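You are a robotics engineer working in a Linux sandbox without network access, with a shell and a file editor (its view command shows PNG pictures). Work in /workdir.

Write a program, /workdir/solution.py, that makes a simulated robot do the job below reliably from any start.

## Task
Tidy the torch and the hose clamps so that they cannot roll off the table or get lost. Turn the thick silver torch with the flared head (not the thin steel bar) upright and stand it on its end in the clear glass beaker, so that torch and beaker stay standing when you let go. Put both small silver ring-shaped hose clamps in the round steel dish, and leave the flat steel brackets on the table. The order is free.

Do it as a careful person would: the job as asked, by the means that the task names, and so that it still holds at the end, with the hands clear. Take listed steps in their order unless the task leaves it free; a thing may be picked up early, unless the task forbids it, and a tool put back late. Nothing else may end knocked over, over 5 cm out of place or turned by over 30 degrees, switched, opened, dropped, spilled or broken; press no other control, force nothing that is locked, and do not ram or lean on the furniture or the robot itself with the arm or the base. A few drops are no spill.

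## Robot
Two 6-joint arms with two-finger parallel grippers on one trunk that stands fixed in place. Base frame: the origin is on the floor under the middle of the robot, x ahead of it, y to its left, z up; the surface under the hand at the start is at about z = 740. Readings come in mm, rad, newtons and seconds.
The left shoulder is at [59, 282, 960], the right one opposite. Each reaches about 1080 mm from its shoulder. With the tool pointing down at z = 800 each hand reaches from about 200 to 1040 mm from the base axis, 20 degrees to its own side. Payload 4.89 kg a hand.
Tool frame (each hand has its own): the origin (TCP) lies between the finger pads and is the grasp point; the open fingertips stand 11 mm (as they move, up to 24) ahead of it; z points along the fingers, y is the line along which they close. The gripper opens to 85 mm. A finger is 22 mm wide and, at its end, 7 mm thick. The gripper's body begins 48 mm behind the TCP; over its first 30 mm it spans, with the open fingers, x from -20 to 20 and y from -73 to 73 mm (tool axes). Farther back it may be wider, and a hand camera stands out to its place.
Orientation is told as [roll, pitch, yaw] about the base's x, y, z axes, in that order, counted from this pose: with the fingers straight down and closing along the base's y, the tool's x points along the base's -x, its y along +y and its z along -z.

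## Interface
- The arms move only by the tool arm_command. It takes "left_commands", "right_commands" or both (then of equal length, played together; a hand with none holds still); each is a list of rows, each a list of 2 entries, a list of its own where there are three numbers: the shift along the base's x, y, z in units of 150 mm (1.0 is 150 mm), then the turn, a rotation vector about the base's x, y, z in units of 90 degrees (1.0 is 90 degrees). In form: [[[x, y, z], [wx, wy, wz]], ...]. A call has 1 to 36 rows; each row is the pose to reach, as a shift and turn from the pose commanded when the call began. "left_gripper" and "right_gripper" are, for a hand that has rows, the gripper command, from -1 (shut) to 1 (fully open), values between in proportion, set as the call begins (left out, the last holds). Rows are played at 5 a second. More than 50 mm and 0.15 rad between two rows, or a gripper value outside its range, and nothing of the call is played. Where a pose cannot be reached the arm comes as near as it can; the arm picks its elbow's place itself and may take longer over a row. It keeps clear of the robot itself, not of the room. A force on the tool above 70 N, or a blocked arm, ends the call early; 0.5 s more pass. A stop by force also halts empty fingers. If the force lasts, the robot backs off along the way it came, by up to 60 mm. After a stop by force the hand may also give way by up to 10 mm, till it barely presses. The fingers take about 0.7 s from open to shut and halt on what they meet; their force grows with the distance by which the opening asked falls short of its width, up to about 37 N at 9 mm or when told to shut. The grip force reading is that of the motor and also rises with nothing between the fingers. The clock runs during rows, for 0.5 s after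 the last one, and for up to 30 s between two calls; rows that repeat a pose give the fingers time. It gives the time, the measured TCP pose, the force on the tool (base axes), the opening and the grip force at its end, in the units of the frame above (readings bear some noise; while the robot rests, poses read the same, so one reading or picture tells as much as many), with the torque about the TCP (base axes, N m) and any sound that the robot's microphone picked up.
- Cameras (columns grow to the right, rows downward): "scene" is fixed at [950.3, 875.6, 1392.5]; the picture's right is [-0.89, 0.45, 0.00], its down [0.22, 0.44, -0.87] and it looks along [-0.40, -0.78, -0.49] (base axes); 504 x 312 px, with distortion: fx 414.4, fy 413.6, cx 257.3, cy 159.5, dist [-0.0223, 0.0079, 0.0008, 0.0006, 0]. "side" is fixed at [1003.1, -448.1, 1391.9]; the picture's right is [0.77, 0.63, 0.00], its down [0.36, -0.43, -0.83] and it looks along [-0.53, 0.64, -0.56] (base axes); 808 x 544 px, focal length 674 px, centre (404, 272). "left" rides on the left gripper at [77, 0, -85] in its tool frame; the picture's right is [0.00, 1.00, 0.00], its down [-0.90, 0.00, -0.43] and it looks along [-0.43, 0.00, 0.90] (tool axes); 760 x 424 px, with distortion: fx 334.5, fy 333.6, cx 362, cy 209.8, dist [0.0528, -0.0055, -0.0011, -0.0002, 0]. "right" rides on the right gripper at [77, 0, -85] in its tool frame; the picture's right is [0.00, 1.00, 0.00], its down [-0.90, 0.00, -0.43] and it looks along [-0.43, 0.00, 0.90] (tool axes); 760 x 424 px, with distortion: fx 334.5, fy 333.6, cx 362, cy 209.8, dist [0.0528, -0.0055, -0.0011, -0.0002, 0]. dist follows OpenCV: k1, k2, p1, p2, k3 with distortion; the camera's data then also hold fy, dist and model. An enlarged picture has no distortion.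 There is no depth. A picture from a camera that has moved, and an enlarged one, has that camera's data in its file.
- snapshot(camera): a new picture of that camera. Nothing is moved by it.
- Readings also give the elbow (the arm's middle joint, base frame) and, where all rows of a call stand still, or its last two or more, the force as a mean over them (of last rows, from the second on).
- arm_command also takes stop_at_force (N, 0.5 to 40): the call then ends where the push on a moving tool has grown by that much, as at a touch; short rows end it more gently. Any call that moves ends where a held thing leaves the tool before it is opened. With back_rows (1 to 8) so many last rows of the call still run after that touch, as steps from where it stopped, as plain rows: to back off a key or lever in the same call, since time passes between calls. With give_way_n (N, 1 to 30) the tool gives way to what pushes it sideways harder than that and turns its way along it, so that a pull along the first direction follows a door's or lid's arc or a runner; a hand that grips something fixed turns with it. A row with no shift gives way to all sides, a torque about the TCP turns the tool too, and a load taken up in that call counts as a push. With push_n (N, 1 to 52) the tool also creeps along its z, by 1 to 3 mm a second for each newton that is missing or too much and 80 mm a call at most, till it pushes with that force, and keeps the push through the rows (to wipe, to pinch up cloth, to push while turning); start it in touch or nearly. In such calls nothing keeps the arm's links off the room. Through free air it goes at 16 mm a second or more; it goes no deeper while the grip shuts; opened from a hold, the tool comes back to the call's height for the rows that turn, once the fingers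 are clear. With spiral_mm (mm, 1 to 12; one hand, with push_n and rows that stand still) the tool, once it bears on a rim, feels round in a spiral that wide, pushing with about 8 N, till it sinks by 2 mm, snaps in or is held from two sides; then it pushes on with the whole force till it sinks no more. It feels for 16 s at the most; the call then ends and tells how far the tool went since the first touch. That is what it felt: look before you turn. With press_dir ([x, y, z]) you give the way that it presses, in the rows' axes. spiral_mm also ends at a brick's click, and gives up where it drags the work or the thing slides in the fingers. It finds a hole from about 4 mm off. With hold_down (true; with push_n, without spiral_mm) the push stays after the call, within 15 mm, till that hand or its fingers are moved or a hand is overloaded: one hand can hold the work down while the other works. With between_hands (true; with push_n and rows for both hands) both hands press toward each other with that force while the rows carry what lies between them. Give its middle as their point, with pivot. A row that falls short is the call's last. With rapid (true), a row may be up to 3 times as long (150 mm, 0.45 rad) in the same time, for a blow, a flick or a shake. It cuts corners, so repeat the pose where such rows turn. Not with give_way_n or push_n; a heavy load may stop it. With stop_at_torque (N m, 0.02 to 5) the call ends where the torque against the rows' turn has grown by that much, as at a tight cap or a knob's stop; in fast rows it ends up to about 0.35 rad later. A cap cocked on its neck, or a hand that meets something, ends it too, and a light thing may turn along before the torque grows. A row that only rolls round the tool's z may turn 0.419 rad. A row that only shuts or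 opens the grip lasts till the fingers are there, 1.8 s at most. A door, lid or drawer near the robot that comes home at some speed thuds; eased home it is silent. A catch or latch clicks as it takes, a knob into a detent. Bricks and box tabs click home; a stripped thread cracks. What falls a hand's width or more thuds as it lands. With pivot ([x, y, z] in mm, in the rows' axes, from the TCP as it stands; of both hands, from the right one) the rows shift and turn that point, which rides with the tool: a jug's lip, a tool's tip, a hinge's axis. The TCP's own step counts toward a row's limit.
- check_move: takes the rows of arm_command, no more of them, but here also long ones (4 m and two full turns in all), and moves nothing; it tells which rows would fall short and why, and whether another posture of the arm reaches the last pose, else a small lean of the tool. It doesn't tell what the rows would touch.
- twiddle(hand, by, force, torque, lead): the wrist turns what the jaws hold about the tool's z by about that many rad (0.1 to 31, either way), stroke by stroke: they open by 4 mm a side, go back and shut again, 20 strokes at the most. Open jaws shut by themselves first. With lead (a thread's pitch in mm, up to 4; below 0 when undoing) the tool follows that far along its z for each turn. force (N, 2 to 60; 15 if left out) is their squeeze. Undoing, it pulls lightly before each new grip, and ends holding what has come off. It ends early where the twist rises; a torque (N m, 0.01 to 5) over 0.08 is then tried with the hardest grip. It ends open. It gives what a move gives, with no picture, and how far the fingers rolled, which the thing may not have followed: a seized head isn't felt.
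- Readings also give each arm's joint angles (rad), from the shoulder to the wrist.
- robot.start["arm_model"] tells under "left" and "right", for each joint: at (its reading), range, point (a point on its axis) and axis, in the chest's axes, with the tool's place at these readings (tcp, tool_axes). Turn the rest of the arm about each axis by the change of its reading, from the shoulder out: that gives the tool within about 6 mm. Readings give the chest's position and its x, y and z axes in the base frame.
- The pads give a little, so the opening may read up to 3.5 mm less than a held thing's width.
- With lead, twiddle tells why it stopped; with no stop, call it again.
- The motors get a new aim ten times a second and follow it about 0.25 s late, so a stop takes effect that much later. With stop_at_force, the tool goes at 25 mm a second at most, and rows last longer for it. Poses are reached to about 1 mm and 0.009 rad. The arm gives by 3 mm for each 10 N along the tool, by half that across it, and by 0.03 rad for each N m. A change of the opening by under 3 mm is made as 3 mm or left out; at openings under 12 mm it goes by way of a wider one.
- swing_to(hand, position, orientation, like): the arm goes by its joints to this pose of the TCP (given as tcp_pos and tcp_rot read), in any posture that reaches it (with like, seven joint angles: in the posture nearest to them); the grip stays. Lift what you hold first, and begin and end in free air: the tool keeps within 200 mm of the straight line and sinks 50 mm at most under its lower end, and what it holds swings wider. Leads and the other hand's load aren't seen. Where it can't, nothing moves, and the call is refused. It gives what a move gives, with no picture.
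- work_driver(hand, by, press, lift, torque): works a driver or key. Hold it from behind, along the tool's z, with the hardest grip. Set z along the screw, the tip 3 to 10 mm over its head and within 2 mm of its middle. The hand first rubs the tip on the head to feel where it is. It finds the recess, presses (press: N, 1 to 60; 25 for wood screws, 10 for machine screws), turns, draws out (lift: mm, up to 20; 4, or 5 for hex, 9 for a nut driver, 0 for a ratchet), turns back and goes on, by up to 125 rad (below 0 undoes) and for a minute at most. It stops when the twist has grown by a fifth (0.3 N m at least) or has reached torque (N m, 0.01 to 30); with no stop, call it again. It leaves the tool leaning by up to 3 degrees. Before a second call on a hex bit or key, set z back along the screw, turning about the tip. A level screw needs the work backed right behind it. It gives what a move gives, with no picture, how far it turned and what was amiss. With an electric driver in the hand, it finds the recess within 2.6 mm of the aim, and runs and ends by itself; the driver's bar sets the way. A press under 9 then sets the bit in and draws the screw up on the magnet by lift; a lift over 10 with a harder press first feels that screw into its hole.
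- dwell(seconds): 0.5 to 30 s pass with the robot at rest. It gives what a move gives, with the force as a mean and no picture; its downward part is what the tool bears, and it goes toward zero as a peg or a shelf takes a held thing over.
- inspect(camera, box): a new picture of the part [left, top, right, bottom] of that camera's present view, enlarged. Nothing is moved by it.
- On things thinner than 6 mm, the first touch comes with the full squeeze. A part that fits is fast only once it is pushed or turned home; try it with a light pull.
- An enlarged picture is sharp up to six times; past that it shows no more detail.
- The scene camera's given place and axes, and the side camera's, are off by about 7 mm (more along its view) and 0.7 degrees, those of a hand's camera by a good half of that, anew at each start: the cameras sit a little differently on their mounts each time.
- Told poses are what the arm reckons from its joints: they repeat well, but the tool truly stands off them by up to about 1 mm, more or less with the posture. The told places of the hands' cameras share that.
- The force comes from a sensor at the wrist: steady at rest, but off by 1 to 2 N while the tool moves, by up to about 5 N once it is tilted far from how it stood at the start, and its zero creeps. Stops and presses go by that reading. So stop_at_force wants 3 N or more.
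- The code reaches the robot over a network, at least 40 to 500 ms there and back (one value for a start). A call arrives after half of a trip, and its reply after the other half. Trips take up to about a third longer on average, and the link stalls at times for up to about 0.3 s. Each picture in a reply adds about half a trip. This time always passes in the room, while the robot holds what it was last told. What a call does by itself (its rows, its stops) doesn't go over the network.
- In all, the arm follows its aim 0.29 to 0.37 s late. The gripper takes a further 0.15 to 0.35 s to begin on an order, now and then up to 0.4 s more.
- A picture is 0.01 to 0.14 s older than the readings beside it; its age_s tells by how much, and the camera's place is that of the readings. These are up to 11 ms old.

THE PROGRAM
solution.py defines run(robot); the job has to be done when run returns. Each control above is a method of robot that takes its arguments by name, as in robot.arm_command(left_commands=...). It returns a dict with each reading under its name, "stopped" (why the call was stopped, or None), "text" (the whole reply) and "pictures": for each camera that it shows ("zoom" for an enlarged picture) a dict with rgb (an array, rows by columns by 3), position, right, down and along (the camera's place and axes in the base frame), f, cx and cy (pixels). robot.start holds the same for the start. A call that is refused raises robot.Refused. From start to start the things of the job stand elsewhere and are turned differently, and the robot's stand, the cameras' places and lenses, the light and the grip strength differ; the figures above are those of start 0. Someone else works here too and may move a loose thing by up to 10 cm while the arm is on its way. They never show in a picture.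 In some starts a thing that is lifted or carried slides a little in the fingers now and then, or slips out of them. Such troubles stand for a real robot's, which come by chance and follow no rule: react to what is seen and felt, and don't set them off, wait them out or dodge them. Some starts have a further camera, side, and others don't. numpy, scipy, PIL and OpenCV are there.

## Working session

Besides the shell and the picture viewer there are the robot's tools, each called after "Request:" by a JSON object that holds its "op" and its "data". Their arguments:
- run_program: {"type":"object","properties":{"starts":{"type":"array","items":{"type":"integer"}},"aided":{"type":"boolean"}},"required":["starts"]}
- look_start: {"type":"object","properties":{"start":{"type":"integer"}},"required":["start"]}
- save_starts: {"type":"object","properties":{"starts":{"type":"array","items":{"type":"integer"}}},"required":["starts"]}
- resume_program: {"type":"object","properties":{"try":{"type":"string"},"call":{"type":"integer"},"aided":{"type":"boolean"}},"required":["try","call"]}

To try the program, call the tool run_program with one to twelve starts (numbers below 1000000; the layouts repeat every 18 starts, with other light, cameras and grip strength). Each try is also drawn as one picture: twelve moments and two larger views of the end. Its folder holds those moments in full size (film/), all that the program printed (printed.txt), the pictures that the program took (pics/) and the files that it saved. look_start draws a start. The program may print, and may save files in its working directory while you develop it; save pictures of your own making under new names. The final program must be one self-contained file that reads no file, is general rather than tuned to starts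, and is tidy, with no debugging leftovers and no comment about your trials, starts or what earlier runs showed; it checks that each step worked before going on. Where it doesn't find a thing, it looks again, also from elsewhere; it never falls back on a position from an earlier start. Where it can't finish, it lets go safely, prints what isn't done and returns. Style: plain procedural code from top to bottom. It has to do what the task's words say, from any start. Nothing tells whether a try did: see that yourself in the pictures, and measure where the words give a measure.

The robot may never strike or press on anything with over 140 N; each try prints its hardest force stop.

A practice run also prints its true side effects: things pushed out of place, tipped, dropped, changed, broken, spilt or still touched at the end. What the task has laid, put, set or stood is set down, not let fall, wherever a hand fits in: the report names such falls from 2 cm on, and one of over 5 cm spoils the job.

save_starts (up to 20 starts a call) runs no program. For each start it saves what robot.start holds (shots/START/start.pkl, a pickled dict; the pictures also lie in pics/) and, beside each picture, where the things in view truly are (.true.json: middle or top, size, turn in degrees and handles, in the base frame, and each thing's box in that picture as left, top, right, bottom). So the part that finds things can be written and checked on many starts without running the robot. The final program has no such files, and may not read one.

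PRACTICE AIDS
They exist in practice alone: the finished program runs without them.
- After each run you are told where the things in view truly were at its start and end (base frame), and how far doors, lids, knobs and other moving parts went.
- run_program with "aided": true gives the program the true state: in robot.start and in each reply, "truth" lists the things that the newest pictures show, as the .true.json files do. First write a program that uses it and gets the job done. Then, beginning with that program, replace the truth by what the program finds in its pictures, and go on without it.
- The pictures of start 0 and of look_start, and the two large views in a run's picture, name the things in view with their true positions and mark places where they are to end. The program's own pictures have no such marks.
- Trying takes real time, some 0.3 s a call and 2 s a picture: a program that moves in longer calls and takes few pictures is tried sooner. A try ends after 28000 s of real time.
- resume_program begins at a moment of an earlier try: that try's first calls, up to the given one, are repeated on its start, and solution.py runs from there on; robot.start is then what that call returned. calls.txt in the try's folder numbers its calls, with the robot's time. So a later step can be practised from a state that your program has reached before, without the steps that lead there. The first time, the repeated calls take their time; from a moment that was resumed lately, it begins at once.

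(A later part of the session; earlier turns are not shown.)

```bash
cd /workdir && md5sum solution.py final_v4.py && wc -l solution.py && for s in 623413 628816 630617; do echo "== $s"; d=$(ls -d runs/02[67]_start$s); ls $d; cat $d/printed.txt | head -30; done
```

```text
7b6112b5754850f6e66878de185856ce  solution.py
7b6112b5754850f6e66878de185856ce  final_v4.py
1348 solution.py
== 623413
calls.txt
film
film.png
pics
printed.txt
solution.py
The right hand lost its load, 105 mm above the table.
Done: both hose clamps lie in the dish and the torch stands in the beaker.
== 628816
calls.txt
film
film.png
pics
printed.txt
solution.py
The right hand lost its load, 242 mm above the table.
The right hand lost its load, 232 mm above the table.
Done: both hose clamps lie in the dish and the torch stands in the beaker.
== 630617
calls.txt
film
film.png
pics
printed.txt
solution.py
The left hand lost its load, 78 mm above the table.
Done: both hose clamps lie in the dish and the torch stands in the beaker.
```

View /workdir/runs/027_start628816/film.png

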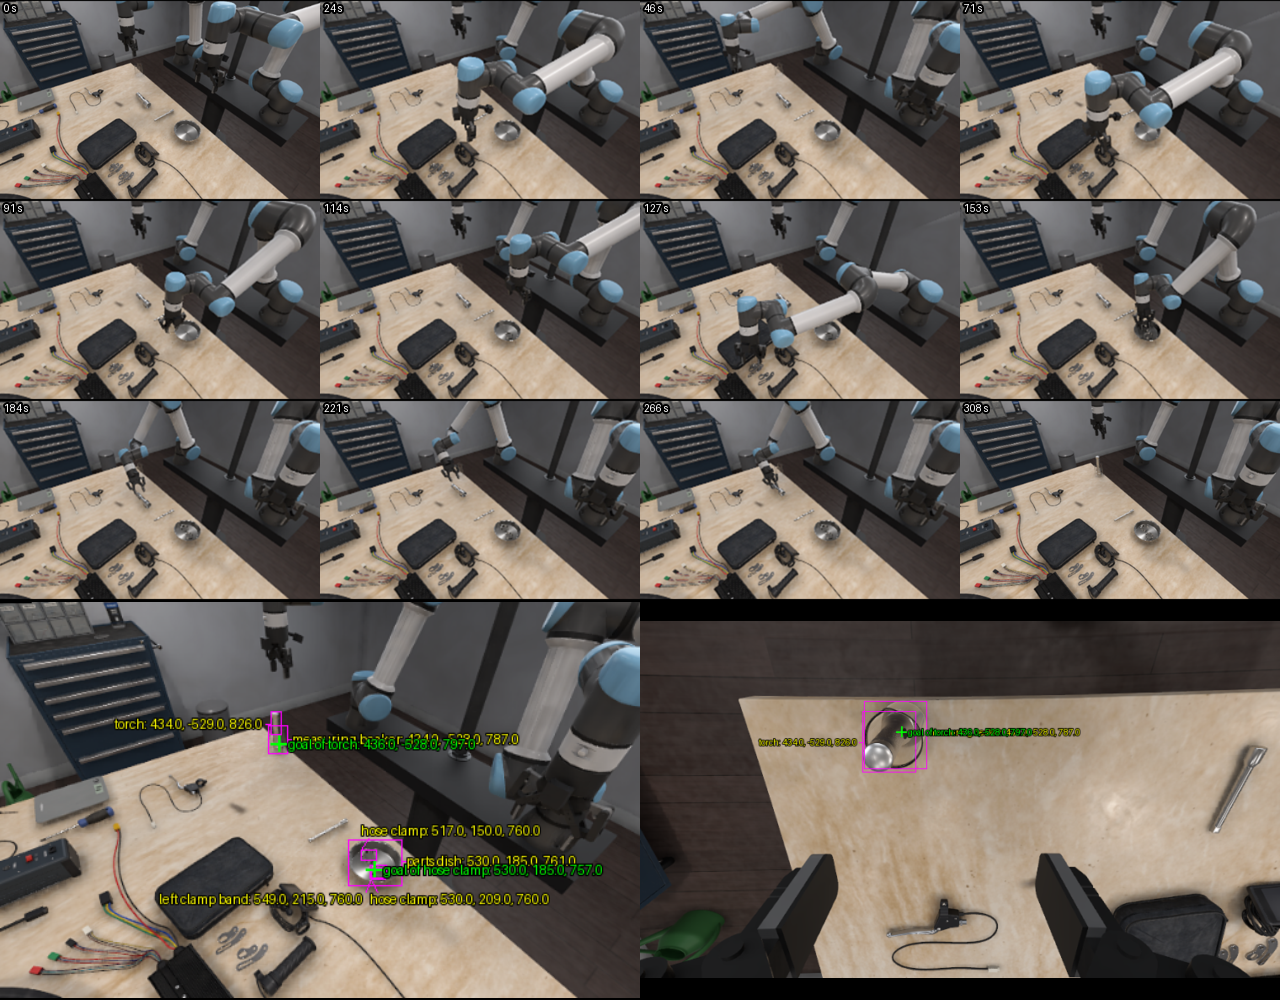

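View /workdir/runs/027_start630617/film.png

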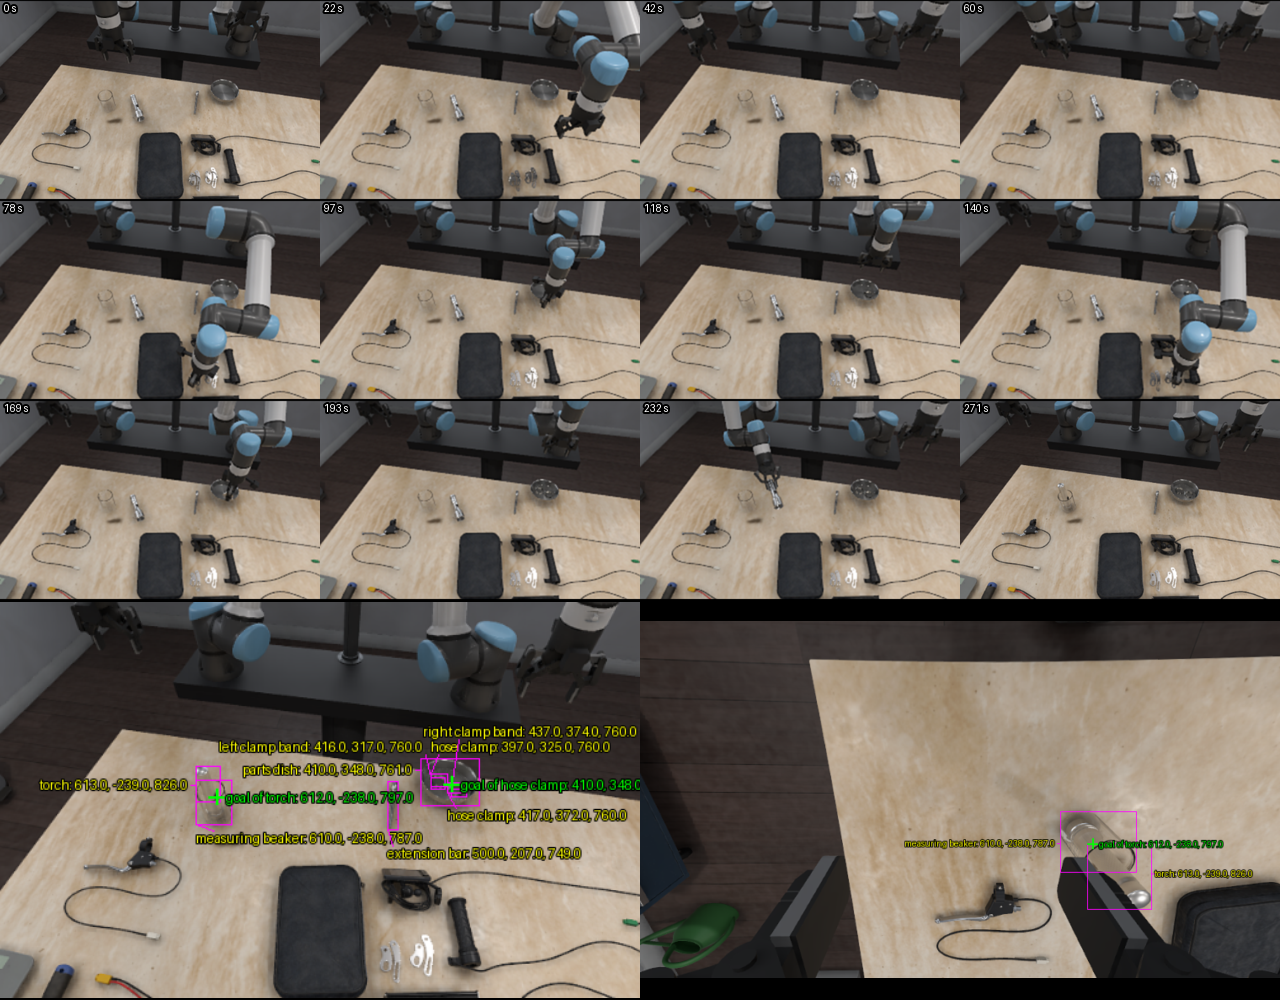

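```bash
cd /workdir && for s in 623413 630617; do d=$(ls -d runs/02[67]_start$s); echo "== $d"; cmp $d/solution.py solution.py && echo same; grep -n -i -E "left the|slip|lost|leaves|thud" $d/calls.txt | head; head -5 $d/calls.txt | cut -c1-220; done; cp $(ls -d runs/02[67]_start623413)/film.png /tmp/film_623413.png
```

```text
== runs/027_start623413
same
1 2.6 s arm_command
2 4.8 s arm_command
3 5.0 s inspect
4 9.0 s arm_command
5 9.2 s inspect
== runs/027_start630617
same
1 3.3 s arm_command
2 5.2 s arm_command
3 5.3 s inspect
4 9.2 s arm_command
5 9.3 s inspect
```

View /tmp/film_623413.png

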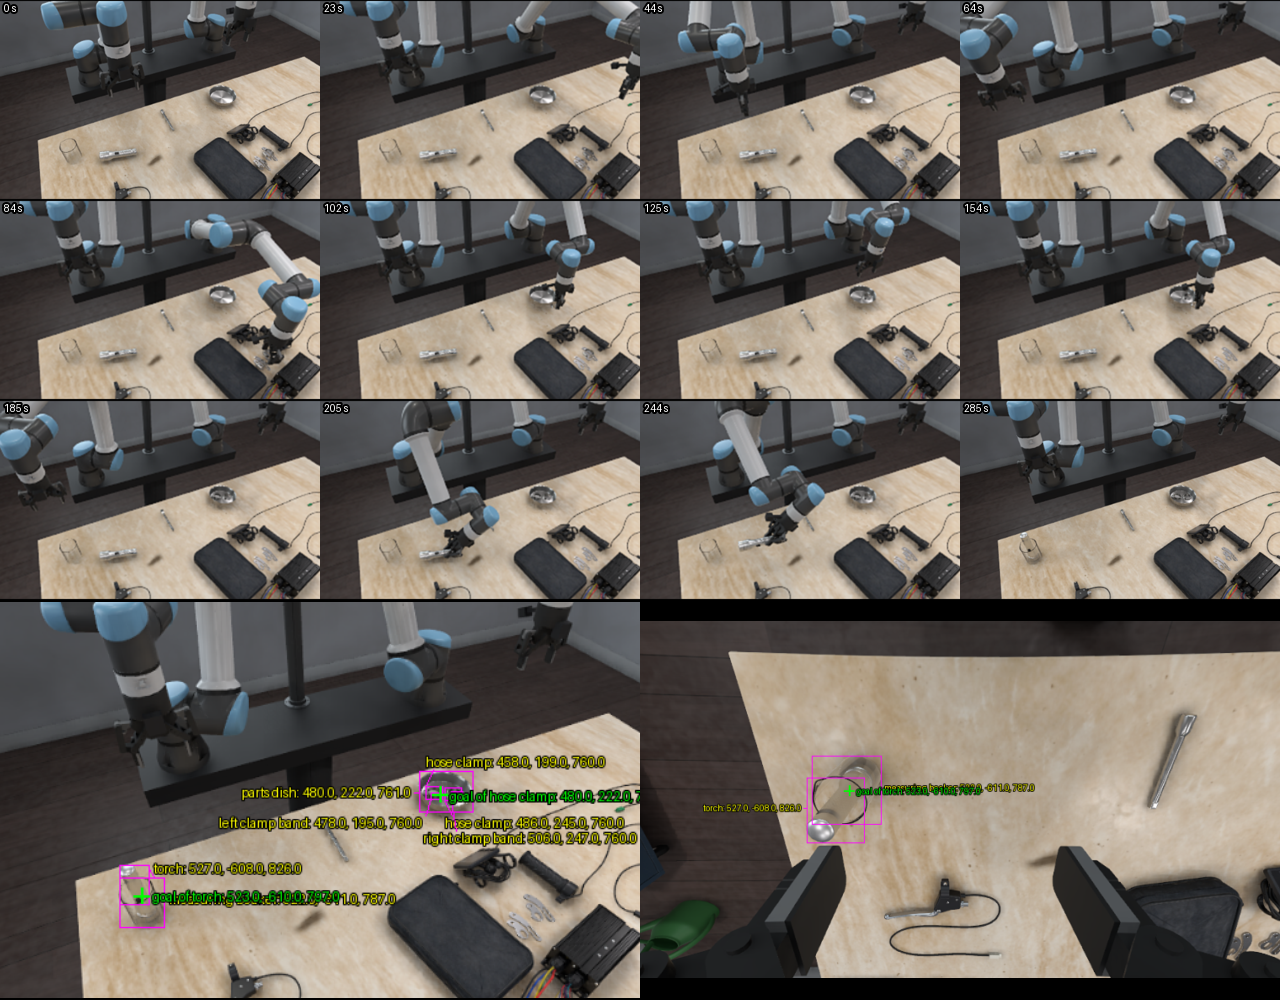

